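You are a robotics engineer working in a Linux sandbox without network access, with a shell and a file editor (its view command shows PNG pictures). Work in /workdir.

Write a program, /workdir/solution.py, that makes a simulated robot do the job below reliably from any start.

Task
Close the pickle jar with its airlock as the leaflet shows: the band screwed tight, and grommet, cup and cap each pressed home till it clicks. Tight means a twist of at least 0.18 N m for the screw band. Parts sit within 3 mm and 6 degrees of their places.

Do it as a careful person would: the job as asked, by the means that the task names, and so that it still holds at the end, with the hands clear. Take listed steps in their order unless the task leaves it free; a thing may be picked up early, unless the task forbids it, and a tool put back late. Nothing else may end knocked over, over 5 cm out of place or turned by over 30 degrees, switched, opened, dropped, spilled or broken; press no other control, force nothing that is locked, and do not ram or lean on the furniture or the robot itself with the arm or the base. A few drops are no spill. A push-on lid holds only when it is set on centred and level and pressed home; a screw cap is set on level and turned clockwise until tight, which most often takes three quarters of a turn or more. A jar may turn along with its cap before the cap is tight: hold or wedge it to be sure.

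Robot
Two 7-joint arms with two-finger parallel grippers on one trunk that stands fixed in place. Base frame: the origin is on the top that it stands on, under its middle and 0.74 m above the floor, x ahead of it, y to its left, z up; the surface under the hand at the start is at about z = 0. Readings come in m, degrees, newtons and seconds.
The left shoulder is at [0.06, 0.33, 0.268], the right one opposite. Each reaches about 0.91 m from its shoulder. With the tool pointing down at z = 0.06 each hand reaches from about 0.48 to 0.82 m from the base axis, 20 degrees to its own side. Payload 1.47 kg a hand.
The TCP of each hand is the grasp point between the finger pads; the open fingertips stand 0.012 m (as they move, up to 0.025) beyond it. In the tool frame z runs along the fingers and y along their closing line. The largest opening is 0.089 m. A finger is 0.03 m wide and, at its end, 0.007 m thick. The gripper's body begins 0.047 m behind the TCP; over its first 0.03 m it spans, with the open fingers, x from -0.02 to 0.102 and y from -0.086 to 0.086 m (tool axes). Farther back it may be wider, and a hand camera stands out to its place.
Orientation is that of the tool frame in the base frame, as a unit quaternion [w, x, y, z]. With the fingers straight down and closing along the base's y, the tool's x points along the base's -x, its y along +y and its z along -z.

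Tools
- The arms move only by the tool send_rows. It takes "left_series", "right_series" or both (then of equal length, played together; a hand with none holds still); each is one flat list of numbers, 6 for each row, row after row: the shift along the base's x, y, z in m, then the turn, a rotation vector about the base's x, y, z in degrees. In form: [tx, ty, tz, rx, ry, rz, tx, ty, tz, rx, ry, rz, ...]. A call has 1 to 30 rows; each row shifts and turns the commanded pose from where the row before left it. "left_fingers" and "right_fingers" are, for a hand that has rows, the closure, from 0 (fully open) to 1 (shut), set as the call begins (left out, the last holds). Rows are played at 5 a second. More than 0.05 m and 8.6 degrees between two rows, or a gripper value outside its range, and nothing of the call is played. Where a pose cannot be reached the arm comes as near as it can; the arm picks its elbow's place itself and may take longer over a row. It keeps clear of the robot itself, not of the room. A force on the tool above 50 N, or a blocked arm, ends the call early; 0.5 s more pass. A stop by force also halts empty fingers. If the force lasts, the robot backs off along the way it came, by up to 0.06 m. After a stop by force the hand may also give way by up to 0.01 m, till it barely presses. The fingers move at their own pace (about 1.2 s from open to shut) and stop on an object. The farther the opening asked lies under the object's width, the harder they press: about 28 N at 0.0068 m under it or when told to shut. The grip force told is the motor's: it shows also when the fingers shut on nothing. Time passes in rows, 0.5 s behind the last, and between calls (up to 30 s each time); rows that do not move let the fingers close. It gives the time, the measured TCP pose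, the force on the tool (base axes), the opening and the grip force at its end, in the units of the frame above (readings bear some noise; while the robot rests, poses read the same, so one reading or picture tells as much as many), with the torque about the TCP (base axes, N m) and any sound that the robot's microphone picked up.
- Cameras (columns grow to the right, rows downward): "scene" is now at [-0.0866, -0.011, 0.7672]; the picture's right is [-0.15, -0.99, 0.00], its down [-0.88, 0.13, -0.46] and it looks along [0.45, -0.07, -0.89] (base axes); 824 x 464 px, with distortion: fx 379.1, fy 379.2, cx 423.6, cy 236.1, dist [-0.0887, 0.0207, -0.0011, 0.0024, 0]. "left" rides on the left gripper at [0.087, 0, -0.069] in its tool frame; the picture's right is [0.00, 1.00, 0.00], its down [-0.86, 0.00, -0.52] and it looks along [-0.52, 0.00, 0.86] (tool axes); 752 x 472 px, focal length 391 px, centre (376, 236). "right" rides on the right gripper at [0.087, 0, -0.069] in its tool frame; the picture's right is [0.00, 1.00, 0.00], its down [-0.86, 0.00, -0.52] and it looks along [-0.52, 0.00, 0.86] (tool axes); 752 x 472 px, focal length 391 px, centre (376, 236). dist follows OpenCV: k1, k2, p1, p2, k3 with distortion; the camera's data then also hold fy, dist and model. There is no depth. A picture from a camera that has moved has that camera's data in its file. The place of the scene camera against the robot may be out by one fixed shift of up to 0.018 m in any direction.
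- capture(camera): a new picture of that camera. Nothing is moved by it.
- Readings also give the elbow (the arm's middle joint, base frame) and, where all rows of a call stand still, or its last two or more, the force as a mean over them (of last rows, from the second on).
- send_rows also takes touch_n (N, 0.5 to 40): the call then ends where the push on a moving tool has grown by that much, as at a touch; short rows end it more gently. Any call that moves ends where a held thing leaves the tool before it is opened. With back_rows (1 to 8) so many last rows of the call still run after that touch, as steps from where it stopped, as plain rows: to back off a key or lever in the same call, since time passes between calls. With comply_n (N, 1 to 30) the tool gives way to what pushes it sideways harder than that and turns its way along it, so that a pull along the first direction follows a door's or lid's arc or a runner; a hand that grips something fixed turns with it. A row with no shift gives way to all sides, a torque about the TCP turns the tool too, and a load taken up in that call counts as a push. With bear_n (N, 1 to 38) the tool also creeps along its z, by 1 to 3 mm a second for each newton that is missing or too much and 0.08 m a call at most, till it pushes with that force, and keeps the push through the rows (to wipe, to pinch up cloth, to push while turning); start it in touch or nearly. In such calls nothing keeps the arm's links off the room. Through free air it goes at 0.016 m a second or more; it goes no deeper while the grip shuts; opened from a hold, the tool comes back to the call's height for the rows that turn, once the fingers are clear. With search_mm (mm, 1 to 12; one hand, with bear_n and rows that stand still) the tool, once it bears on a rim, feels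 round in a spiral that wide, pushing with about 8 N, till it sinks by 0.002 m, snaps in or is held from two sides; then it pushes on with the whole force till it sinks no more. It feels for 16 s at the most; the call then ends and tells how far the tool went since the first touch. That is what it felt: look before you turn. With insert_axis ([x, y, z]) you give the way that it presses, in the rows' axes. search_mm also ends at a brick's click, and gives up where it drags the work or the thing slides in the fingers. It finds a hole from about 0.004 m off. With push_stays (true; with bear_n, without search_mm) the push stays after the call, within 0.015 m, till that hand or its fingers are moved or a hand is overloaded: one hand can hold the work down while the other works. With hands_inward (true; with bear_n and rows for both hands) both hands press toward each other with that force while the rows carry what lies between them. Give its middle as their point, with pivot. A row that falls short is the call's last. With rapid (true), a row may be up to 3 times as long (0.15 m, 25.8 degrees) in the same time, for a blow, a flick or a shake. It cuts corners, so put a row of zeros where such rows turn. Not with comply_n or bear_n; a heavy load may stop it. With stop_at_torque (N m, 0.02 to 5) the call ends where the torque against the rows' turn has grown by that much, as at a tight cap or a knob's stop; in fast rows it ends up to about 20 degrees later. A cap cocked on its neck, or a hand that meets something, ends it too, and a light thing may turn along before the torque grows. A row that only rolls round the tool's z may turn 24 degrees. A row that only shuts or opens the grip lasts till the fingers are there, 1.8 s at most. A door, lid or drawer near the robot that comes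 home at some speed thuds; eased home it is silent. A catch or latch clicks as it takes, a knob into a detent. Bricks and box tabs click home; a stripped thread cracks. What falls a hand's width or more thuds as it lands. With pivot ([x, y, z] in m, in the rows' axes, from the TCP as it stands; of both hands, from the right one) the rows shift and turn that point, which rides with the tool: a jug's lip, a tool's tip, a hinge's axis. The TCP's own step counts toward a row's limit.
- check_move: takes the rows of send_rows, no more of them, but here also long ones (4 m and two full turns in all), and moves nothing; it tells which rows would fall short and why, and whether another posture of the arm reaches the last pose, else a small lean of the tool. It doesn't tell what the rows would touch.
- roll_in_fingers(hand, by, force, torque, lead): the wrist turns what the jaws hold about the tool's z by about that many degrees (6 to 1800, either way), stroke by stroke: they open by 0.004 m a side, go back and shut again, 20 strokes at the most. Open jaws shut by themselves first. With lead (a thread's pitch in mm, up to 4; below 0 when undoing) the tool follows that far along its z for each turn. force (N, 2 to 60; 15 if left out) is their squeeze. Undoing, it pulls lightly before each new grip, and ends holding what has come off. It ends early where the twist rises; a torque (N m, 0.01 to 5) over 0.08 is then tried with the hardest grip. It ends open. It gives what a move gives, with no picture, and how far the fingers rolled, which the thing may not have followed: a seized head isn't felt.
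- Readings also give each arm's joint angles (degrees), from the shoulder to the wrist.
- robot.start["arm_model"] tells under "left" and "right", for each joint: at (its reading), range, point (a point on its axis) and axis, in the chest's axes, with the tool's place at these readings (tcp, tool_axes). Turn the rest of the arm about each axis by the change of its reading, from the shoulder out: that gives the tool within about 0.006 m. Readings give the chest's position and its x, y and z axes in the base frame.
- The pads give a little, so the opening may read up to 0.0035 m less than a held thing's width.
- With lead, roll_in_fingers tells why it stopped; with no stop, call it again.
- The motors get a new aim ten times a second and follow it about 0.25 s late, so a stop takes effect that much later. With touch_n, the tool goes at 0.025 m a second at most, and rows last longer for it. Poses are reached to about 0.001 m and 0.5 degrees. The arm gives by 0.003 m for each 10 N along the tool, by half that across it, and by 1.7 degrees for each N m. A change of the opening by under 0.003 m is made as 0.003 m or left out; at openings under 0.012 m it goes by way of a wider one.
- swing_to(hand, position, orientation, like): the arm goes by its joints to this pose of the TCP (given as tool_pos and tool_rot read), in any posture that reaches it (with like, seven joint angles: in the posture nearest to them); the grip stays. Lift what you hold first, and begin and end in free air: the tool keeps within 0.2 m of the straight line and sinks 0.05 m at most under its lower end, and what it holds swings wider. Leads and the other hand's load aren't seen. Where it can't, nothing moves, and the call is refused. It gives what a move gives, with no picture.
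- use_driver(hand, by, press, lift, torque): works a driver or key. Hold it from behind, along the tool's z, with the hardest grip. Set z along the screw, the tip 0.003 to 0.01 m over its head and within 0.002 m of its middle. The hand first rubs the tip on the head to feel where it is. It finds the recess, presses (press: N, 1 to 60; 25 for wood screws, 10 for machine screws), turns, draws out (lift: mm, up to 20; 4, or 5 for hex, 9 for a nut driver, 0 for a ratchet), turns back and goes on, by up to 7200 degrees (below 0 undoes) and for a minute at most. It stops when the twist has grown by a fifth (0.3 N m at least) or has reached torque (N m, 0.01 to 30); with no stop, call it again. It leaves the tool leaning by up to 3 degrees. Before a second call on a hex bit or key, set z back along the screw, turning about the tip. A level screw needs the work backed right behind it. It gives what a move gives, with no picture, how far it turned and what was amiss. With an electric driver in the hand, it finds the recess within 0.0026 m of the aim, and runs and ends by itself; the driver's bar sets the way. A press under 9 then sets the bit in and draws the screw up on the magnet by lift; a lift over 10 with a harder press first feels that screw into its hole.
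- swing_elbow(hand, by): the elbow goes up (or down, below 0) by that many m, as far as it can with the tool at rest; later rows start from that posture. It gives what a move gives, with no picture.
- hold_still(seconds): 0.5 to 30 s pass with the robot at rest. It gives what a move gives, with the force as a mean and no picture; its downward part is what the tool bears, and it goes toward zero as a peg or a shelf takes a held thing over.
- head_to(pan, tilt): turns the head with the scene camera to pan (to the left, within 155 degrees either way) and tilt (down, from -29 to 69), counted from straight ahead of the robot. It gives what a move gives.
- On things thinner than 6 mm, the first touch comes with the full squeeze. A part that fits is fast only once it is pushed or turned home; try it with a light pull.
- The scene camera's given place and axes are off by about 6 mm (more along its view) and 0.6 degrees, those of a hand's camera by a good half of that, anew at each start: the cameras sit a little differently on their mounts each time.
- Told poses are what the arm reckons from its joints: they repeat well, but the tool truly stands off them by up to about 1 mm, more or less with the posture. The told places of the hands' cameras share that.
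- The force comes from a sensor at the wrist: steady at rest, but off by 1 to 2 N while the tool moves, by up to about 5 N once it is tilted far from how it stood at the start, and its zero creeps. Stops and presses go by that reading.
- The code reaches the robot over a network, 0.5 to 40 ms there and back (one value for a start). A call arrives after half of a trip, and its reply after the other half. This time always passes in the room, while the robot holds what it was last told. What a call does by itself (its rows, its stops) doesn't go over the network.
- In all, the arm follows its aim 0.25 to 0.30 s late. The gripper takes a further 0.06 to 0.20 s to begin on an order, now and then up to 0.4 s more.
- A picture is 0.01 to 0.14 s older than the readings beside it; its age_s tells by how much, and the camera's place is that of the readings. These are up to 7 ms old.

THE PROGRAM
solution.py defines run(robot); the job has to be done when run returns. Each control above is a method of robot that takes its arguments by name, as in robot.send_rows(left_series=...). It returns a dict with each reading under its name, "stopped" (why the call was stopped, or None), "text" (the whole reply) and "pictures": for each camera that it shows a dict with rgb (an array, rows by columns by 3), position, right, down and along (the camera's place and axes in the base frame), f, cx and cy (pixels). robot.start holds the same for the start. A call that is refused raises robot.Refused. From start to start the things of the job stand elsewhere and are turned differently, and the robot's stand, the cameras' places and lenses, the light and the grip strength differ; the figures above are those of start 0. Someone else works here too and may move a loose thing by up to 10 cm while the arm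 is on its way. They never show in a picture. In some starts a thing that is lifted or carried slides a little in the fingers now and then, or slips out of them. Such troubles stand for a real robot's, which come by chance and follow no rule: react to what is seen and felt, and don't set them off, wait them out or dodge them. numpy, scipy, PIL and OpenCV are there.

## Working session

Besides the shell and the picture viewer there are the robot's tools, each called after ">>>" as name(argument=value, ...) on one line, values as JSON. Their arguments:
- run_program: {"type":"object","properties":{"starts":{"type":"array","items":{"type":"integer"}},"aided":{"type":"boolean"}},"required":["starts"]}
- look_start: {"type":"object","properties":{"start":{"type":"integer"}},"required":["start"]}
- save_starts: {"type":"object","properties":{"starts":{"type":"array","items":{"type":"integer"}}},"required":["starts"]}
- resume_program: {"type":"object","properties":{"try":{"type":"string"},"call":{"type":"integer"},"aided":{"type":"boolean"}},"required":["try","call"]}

Start 0 reads:
time_s: 0.0
left_tool_pos: [0.3889, -0.049, 0.2852]
left_tool_rot: [0.0, 0.0, 1.0, -0.001]
left_force: [0.0, 0.0, 0.0]
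left_moment: [0.0, 0.0, 0.0]
left_width: 0.0888
left_gripper_force: 0.1
left_joint angles: [44.9, 4.5, 4.3, 102.3, -0.3, 73.2, -130.7]
left_elbow: [0.1099, 0.2741, 0.556]
right_tool_pos: [0.3493, -0.5371, 0.3401]
right_tool_rot: [0.0, 0.0, 1.0, 0.0]
right_force: [0.0, 0.0, 0.0]
right_moment: [0.0, 0.0, 0.0]
right_width: 0.0888
right_gripper_force: 0.0
right_joint angles: [-51.1, -24.4, 12.2, 121.6, 5.1, 82.4, 139.3]
right_elbow: [0.0221, -0.2651, 0.556]
chest position: [-0.0001, 0.0001, 0.2681]
chest axes: [[1.0, 0.0, 0.0], [0.0, 1.0, 0.0], [0.0, 0.0, 1.0]]
head pan, tilt: [-8.5, 62.8]
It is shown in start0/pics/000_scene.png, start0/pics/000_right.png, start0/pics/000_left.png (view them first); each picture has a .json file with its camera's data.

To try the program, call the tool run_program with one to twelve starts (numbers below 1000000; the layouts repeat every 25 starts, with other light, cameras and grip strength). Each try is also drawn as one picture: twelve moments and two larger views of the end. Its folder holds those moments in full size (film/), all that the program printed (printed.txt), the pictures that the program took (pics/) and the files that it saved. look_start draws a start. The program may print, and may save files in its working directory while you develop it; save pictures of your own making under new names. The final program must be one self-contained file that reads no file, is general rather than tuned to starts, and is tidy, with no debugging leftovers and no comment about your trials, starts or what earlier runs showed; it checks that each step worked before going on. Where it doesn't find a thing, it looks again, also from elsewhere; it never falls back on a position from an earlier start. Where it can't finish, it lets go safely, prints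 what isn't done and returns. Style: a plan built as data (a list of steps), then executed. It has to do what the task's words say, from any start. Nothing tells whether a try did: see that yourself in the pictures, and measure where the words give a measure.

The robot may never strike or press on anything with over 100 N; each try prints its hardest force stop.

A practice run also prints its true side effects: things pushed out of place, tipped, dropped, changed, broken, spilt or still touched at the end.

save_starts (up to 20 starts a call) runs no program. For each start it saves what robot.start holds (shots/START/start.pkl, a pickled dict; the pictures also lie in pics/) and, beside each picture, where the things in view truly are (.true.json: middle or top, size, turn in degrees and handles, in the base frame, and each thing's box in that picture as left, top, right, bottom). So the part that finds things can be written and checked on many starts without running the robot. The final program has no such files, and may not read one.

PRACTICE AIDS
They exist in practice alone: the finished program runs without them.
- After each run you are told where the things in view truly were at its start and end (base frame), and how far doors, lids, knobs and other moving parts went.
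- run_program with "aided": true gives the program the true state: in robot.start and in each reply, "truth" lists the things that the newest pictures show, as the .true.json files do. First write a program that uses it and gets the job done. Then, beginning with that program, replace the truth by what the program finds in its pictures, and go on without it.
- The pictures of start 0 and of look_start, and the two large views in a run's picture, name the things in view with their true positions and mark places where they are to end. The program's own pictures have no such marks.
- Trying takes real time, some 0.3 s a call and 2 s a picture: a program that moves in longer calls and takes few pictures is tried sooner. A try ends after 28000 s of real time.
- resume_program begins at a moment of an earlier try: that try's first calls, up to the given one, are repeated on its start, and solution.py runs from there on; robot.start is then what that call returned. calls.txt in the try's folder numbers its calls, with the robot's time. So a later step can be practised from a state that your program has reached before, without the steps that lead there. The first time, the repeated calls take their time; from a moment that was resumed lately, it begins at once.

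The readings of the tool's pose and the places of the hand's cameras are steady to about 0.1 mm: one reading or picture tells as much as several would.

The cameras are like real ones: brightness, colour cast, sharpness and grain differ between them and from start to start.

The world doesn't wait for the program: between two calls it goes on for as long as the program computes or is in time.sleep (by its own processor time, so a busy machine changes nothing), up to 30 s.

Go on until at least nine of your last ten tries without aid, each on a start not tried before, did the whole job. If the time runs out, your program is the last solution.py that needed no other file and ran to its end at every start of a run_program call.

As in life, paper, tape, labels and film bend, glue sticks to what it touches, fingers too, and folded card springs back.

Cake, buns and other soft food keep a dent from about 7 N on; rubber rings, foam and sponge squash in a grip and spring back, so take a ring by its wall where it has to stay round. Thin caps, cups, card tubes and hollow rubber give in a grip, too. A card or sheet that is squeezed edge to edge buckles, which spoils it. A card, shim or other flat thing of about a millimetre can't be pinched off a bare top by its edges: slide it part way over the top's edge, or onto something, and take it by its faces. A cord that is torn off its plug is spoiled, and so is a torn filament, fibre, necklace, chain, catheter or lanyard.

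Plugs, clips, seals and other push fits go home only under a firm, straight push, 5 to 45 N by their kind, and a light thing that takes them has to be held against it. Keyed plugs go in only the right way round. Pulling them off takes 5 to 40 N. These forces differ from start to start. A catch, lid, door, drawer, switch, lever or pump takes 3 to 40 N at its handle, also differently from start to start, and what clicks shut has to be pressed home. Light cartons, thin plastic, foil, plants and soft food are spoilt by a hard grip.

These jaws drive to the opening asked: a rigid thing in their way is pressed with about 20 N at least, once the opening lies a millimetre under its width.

```bash
cd /workdir; ls -laR . | head -50; cat start0/pics/*.json; nproc; free -g; python3 -V; pip list 2>/dev/null
```

```text
.:
total 16
drwxr-xr-x  4 agent agent 4096 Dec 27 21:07 .
drwxr-xr-x 22 root  root  4096 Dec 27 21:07 ..
drwxr-xr-x  2 agent agent 4096 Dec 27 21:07 pics
drwxr-xr-x  3 agent agent 4096 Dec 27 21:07 start0

./pics:
total 8
drwxr-xr-x 2 agent agent 4096 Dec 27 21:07 .
drwxr-xr-x 4 agent agent 4096 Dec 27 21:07 ..

./start0:
total 12
drwxr-xr-x 3 agent agent 4096 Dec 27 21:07 .
drwxr-xr-x 4 agent agent 4096 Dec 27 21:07 ..
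drwxr-xr-x 2 agent agent 4096 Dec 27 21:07 pics

./start0/pics:
total 1360
drwxr-xr-x 2 agent agent   4096 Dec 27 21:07 .
drwxr-xr-x 3 agent agent   4096 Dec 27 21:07 ..
-rw-r--r-- 1 agent agent    196 Jan  1  1970 000_left.json
-rw-r--r-- 1 agent agent 473444 Jan  1  1970 000_left.png
-rw-r--r-- 1 agent agent    196 Jan  1  1970 000_right.json
-rw-r--r-- 1 agent agent 354906 Jan  1  1970 000_right.png
-rw-r--r-- 1 agent agent    279 Jan  1  1970 000_scene.json
-rw-r--r-- 1 agent agent 540181 Jan  1  1970 000_scene.png
{"position": [0.303, -0.0478, 0.3549], "right": [-0.002, 1.0, -0.0017], "down": [0.8552, 0.0025, 0.5182], "along": [0.5182, -0.0005, -0.8552], "f": 391.1, "cx": 376.0, "cy": 236.0, "age_s": 0.023}{"position": [0.2618, -0.5381, 0.4106], "right": [-0.0019, 1.0, 0.0004], "down": [0.8555, 0.0013, 0.5178], "along": [0.5178, 0.0013, -0.8555], "f": 391.1, "cx": 376.0, "cy": 236.0, "age_s": 0.015}{"position": [-0.0866, -0.011, 0.7672], "right": [-0.1474, -0.9891, 0.0], "down": [-0.8798, 0.1311, -0.4569], "along": [0.4519, -0.0674, -0.8895], "f": 379.1, "cx": 423.6, "cy": 236.1, "fy": 379.2, "dist": [-0.0887, 0.0207, -0.0011, 0.0024, 0], "model": "radial", "age_s": 0.026}2
               total        used        free      shared  buff/cache   available
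Mem:               3           0           3           0           0           3
Swap:              0           0           0
Python 3.13.15
```

View /workdir/start0/pics/000_scene.png

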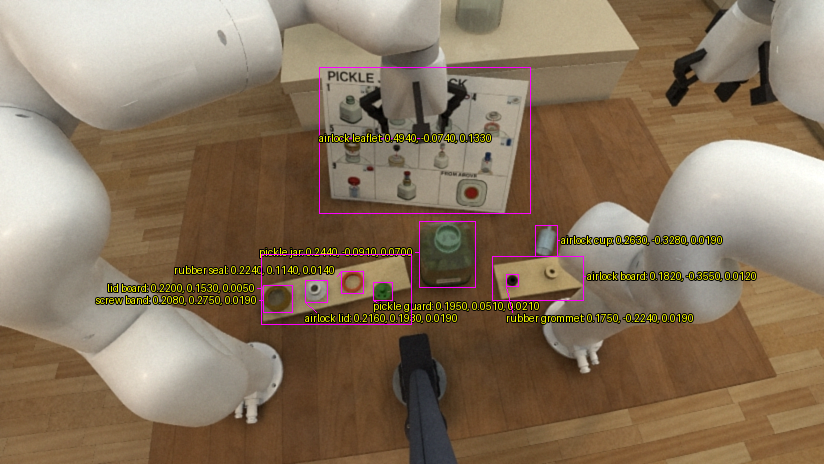

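View /workdir/start0/pics/000_right.png

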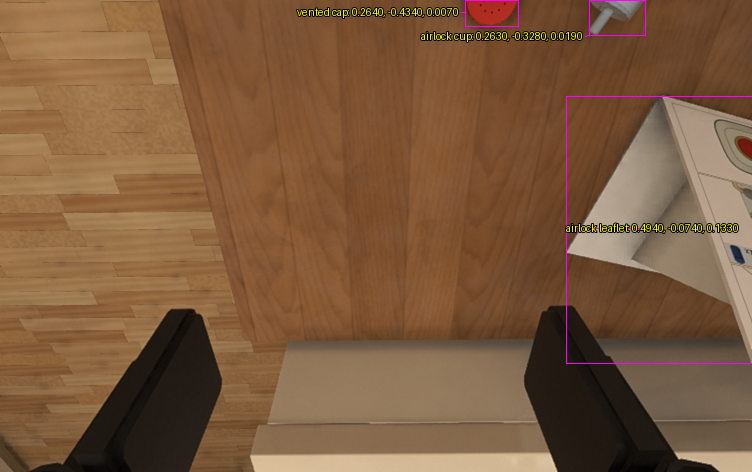

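View /workdir/start0/pics/000_left.png

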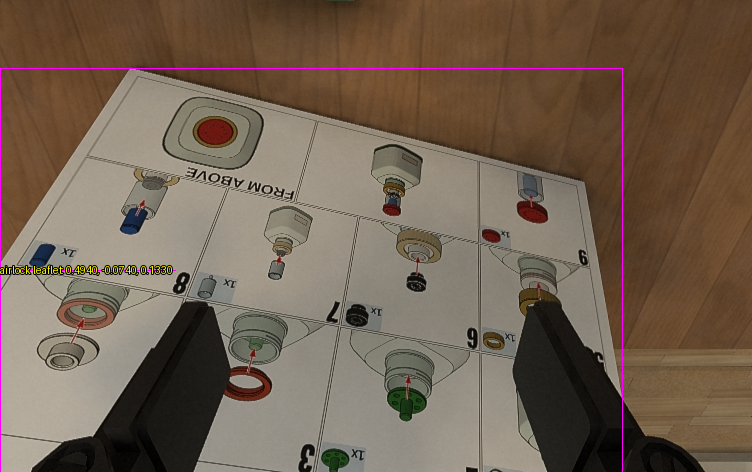

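>>> save_starts(starts=[0,1,2,3,4,5,6,7,8,9,10,11,12,13,14,15,16,17,18,19])

```text
shots/0: start.pkl, pics/000_scene.true.json, pics/000_right.true.json, pics/000_left.true.json
shots/1: start.pkl, pics/000_scene.true.json, pics/000_right.true.json, pics/000_left.true.json
shots/2: start.pkl, pics/000_scene.true.json, pics/000_right.true.json, pics/000_left.true.json
shots/3: start.pkl, pics/000_scene.true.json, pics/000_right.true.json, pics/000_left.true.json
shots/4: start.pkl, pics/000_scene.true.json, pics/000_right.true.json, pics/000_left.true.json
shots/5: start.pkl, pics/000_scene.true.json, pics/000_right.true.json, pics/000_left.true.json
shots/6: start.pkl, pics/000_scene.true.json, pics/000_right.true.json, pics/000_left.true.json
shots/7: start.pkl, pics/000_scene.true.json, pics/000_right.true.json, pics/000_left.true.json
shots/8: start.pkl, pics/000_scene.true.json, pics/000_right.true.json, pics/000_left.true.json
shots/9: start.pkl, pics/000_scene.true.json, pics/000_right.true.json, pics/000_left.true.json
shots/10: start.pkl, pics/000_scene.true.json, pics/000_right.true.json, pics/000_left.true.json
shots/11: start.pkl, pics/000_scene.true.json, pics/000_right.true.json, pics/000_left.true.json
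shots/12: start.pkl, pics/000_scene.true.json, pics/000_right.true.json, pics/000_left.true.json
shots/13: start.pkl, pics/000_scene.true.json, pics/000_right.true.json, pics/000_left.true.json
shots/14: start.pkl, pics/000_scene.true.json, pics/000_right.true.json, pics/000_left.true.json
shots/15: start.pkl, pics/000_scene.true.json, pics/000_right.true.json, pics/000_left.true.json
shots/16: start.pkl, pics/000_scene.true.json, pics/000_right.true.json, pics/000_left.true.json
shots/17: start.pkl, pics/000_scene.true.json, pics/000_right.true.json, pics/000_left.true.json
shots/18: start.pkl, pics/000_scene.true.json, pics/000_right.true.json, pics/000_left.true.json
shots/19: start.pkl, pics/000_scene.true.json, pics/000_right.true.json, pics/000_left.true.json
```

>>> look_start(start=1)

```text
time_s: 0.0
left_tool_pos: [0.416, 0.2033, 0.2881]
left_tool_rot: [0.001, 0.0, 1.0, 0.0]
left_force: [0.0, 0.0, 0.0]
left_moment: [0.0, 0.0, 0.0]
left_width: 0.0889
left_gripper_force: 0.0
left_joint angles: [83.7, -34.7, -50.6, 125.2, -26.5, 79.6, -136.1]
left_elbow: [0.0851, 0.473, 0.5281]
right_tool_pos: [0.3719, -0.1231, 0.325]
right_tool_rot: [0.0, 0.0, 1.0, 0.0]
right_force: [0.0, 0.0, 0.0]
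right_moment: [0.0, 0.0, 0.0]
right_width: 0.0889
right_gripper_force: 0.1
right_joint angles: [57.1, -21.8, -19.3, 121.3, -7.2, 79.5, -139.6]
right_elbow: [0.0402, -0.392, 0.558]
chest position: [-0.0, 0.0001, 0.2681]
chest axes: [[1.0, 0.0, 0.0], [0.0, 1.0, 0.0], [0.0, 0.0, 1.0]]
head pan, tilt: [11.2, 65.3]
pictures: runs/002_start1/pics/000_scene.png, runs/002_start1/pics/000_right.png, runs/002_start1/pics/000_left.png
```

>>> save_starts(starts=[20,21,22,23,24,25,26,27])

```text
shots/20: start.pkl, pics/000_scene.true.json, pics/000_right.true.json, pics/000_left.true.json
shots/21: start.pkl, pics/000_scene.true.json, pics/000_right.true.json, pics/000_left.true.json
shots/22: start.pkl, pics/000_scene.true.json, pics/000_right.true.json, pics/000_left.true.json
shots/23: start.pkl, pics/000_scene.true.json, pics/000_right.true.json, pics/000_left.true.json
shots/24: start.pkl, pics/000_scene.true.json, pics/000_right.true.json, pics/000_left.true.json
shots/25: start.pkl, pics/000_scene.true.json, pics/000_right.true.json, pics/000_left.true.json
shots/26: start.pkl, pics/000_scene.true.json, pics/000_right.true.json, pics/000_left.true.json
shots/27: start.pkl, pics/000_scene.true.json, pics/000_right.true.json, pics/000_left.true.json
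```

```bash
cd /workdir; cat shots/0/pics/000_scene.true.json; echo; cat shots/0/pics/000_right.true.json; echo; python3 -c "
import pickle
d=pickle.load(open('shots/0/start.pkl','rb'))
for k,v in d.items():
    if k=='pictures':
        for c,p in v.items(): print(c,{a:(b if a!='rgb' else b.shape) for a,b in p.items()})
    else: print(k,repr(v))
"
```

```text
{"time_s": 0.0, "things": [{"name": "pickle jar", "centre": [0.244, -0.091, 0.07], "size": [0.113, 0.113, 0.14], "yaw": -93.0, "tilt": 0, "foot_top_z": [0.0, 0.14], "box": [419, 221, 475, 287]}, {"name": "pickle guard", "centre": [0.195, 0.051, 0.021], "size": [0.039, 0.039, 0.021], "yaw": -165.0, "tilt": 0, "foot_top_z": [0.01, 0.031], "box": [373, 282, 392, 300]}, {"name": "rubber seal", "centre": [0.224, 0.114, 0.014], "size": [0.048, 0.048, 0.008], "yaw": -84.0, "tilt": 0, "foot_top_z": [0.01, 0.018], "box": [341, 271, 363, 293]}, {"name": "airlock lid", "centre": [0.216, 0.193, 0.019], "size": [0.048, 0.048, 0.018], "yaw": -84.0, "tilt": 0, "foot_top_z": [0.01, 0.028], "box": [305, 280, 327, 302]}, {"name": "screw band", "centre": [0.208, 0.275, 0.019], "size": [0.055, 0.055, 0.017], "yaw": -84.0, "tilt": 0, "foot_top_z": [0.01, 0.027], "box": [263, 285, 292, 312]}, {"name": "rubber grommet", "centre": [0.175, -0.224, 0.019], "size": [0.023, 0.023, 0.017], "yaw": -173.0, "tilt": 0, "foot_top_z": [0.01, 0.027], "box": [506, 274, 518, 286]}, {"name": "airlock cup", "centre": [0.263, -0.328, 0.019], "size": [0.038, 0.038, 0.068], "yaw": -28.0, "tilt": 90, "foot_top_z": [0.0, 0.038], "box": [535, 225, 557, 256]}, {"name": "vented cap", "centre": [0.264, -0.434, 0.007], "size": [0.044, 0.044, 0.013], "yaw": 2.0, "tilt": 0, "foot_top_z": [0.0, 0.013]}, {"name": "airlock leaflet", "centre": [0.494, -0.074, 0.133],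 "size": [0.42, 0.193, 0.265], "yaw": -104.0, "tilt": 0, "foot_top_z": [0.0, 0.265], "box": [319, 67, 530, 213]}, {"name": "lid board", "centre": [0.22, 0.153, 0.005], "size": [0.32, 0.08, 0.01], "yaw": -84.0, "tilt": 0, "foot_top_z": [0.0, 0.01], "box": [261, 254, 411, 324]}, {"name": "airlock board", "centre": [0.182, -0.355, 0.012], "size": [0.32, 0.08, 0.024], "yaw": -90.0, "tilt": 0, "foot_top_z": [0.0, 0.024], "box": [492, 256, 583, 300]}]}
{"time_s": 0.0, "things": [{"name": "pickle jar", "centre": [0.244, -0.091, 0.07], "size": [0.113, 0.113, 0.14], "yaw": -93.0, "tilt": 0, "foot_top_z": [0.0, 0.14]}, {"name": "pickle guard", "centre": [0.195, 0.051, 0.021], "size": [0.039, 0.039, 0.021], "yaw": -165.0, "tilt": 0, "foot_top_z": [0.01, 0.031]}, {"name": "rubber seal", "centre": [0.224, 0.114, 0.014], "size": [0.048, 0.048, 0.008], "yaw": -84.0, "tilt": 0, "foot_top_z": [0.01, 0.018]}, {"name": "airlock lid", "centre": [0.216, 0.193, 0.019], "size": [0.048, 0.048, 0.018], "yaw": -84.0, "tilt": 0, "foot_top_z": [0.01, 0.028]}, {"name": "screw band", "centre": [0.208, 0.275, 0.019], "size": [0.055, 0.055, 0.017], "yaw": -84.0, "tilt": 0, "foot_top_z": [0.01, 0.027]}, {"name": "rubber grommet", "centre": [0.175, -0.224, 0.019], "size": [0.023, 0.023, 0.017], "yaw": -173.0, "tilt": 0, "foot_top_z": [0.01, 0.027]}, {"name": "airlock cup", "centre": [0.263, -0.328, 0.019], "size": [0.038, 0.038, 0.068], "yaw": -28.0, "tilt": 90, "foot_top_z": [0.0, 0.038], "box": [589, 0, 645, 35]}, {"name": "vented cap", "centre": [0.264, -0.434, 0.007], "size": [0.044, 0.044, 0.013], "yaw": 2.0, "tilt": 0, "foot_top_z": [0.0, 0.013], "box": [465, 0, 518, 26]}, {"name": "airlock leaflet", "centre": [0.494, -0.074, 0.133], "size": [0.42, 0.193, 0.265], "yaw": -104.0, "tilt": 0, "foot_top_z":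 [0.0, 0.265], "box": [566, 96, 752, 363]}, {"name": "lid board", "centre": [0.22, 0.153, 0.005], "size": [0.32, 0.08, 0.01], "yaw": -84.0, "tilt": 0, "foot_top_z": [0.0, 0.01]}, {"name": "airlock board", "centre": [0.182, -0.355, 0.012], "size": [0.32, 0.08, 0.024], "yaw": -90.0, "tilt": 0, "foot_top_z": [0.0, 0.024]}]}
stopped None
text 'time_s: 0.0\nleft_tool_pos: [0.3889, -0.049, 0.2852]\nleft_tool_rot: [0.0, 0.0, 1.0, -0.001]\nleft_force: [0.0, 0.0, 0.0]\nleft_moment: [0.0, 0.0, 0.0]\nleft_width: 0.0888\nleft_gripper_force: 0.1\nleft_joint angles: [44.9, 4.5, 4.3, 102.3, -0.3, 73.2, -130.7]\nleft_elbow: [0.1099, 0.2741, 0.556]\nright_tool_pos: [0.3493, -0.5371, 0.3401]\nright_tool_rot: [0.0, 0.0, 1.0, 0.0]\nright_force: [0.0, 0.0, 0.0]\nright_moment: [0.0, 0.0, 0.0]\nright_width: 0.0888\nright_gripper_force: 0.0\nright_joint angles: [-51.1, -24.4, 12.2, 121.6, 5.1, 82.4, 139.3]\nright_elbow: [0.0221, -0.2651, 0.556]\nchest position: [-0.0001, 0.0001, 0.2681]\nchest axes: [[1.0, 0.0, 0.0], [0.0, 1.0, 0.0], [0.0, 0.0, 1.0]]\nhead pan, tilt: [-8.5, 62.8]'
time_s 0.0
left_tool_pos [0.3889, -0.049, 0.2852]
left_tool_rot [0.0, 0.0, 1.0, -0.001]
left_force [0.0, 0.0, 0.0]
left_moment [0.0, 0.0, 0.0]
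left_width 0.0888
left_gripper_force 0.1
left_joint angles [44.9, 4.5, 4.3, 102.3, -0.3, 73.2, -130.7]
left_elbow [0.1099, 0.2741, 0.556]
right_tool_pos [0.3493, -0.5371, 0.3401]
right_tool_rot [0.0, 0.0, 1.0, 0.0]
right_force [0.0, 0.0, 0.0]
right_moment [0.0, 0.0, 0.0]
right_width 0.0888
right_gripper_force 0.0
right_joint angles [-51.1, -24.4, 12.2, 121.6, 5.1, 82.4, 139.3]
right_elbow [0.0221, -0.2651, 0.556]
chest position [-0.0001, 0.0001, 0.2681]
chest axes [[1.0, 0.0, 0.0], [0.0, 1.0, 0.0], [0.0, 0.0, 1.0]]
head pan, tilt [-8.5, 62.8]
scene {'position': array([-0.0866, -0.011 ,  0.7672]), 'right': array([-0.1474, -0.9891,  0.    ]), 'down': array([-0.8798,  0.1311, -0.4569]), 'along': array([ 0.4519, -0.0674, -0.8895]), 'f': 379.1, 'cx': 423.6, 'cy': 236.1, 'fy': 379.2, 'dist': array([-0.0887,  0.0207, -0.0011,  0.0024,  0.    ]), 'model': 'radial', 'age_s': 0.026, 'rgb': (464, 824, 3)}
right {'position': array([ 0.2618, -0.5381,  0.4106]), 'right': array([-1.9e-03,  1.0e+00,  4.0e-04]), 'down': array([0.8555, 0.0013, 0.5178]), 'along': array([ 0.5178,  0.0013, -0.8555]), 'f': 391.1, 'cx': 376.0, 'cy': 236.0, 'age_s': 0.015, 'rgb': (472, 752, 3)}
left {'position': array([ 0.303 , -0.0478,  0.3549]), 'right': array([-0.002 ,  1.    , -0.0017]), 'down': array([0.8552, 0.0025, 0.5182]), 'along': array([ 5.182e-01, -5.000e-04, -8.552e-01]), 'f': 391.1, 'cx': 376.0, 'cy': 236.0, 'age_s': 0.023, 'rgb': (472, 752, 3)}
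arm_model {'left': {'at': [44.86, 4.45, 4.32, 102.29, -0.3, 73.18, -130.71], 'range': [[-175.0, 175.0], [-116.0, 118.0], [-175.0, 175.0], [-3.0, 181.0], [-175.0, 175.0], [-95.0, 178.0], [-175.0, 175.0]], 'point': [[0.06, 0.33, 0.0], [0.06, 0.33, 0.0], [0.0761, 0.3139, 0.2922], [0.1103, 0.2743, 0.2881], [0.3392, 0.0092, 0.2637], [0.3392, 0.0092, 0.2637], [0.3889, -0.0486, 0.1668]], 'axis': [[0.0, 0.0, -1.0], [0.7054, 0.7088, 0.0], [-0.055, 0.0548, -0.997], [0.7567, 0.6538, -0.0059], [-0.6248, 0.7258, 0.2878], [0.7577, 0.6526, -0.0009], [-0.0004, 0.0018, 1.0]], 'slides': [False, False, False, False, False, False, False], 'tcp': [0.3889, -0.0489, 0.017], 'tool_axes': [[-1.0, -0.0005, -0.0004], [-0.0005, 1.0, -0.0018], [0.0004, -0.0018, -1.0]]}, 'right': {'at': [-51.13, -24.44, 12.22, 121.6, 5.08, 82.36, 139.3], 'range': [[-175.0, 175.0], [-116.0, 118.0], [-175.0, 175.0], [-3.0, 181.0], [-175.0, 175.0], [-95.0, 178.0], [-175.0, 175.0]], 'point': [[0.06, -0.33, 0.0], [0.06, -0.33, 0.0], [-0.0161, -0.2356, 0.2668], [0.0219, -0.265, 0.288], [0.2917, -0.4876, 0.3191], [0.2917, -0.4876, 0.3191], [0.3494, -0.5371, 0.2221]], 'axis': [[0.0, 0.0, 1.0], [0.7786, 0.6275, 0.0], [-0.2596, 0.3221, 0.9104], [0.64, 0.7634, -0.0876], [0.752, -0.6457, -0.1327], [0.6515, 0.7587, 0.0002], [0.0003, 0.0001, -1.0]], 'slides': [False, False, False, False, False, False, False], 'tcp': [0.3494, -0.5371, 0.0723], 'tool_axes': [[-1.0, -0.0008, -0.0003], [-0.0008, 1.0, 0.0001], [0.0003, 0.0001, -1.0]]}}
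```

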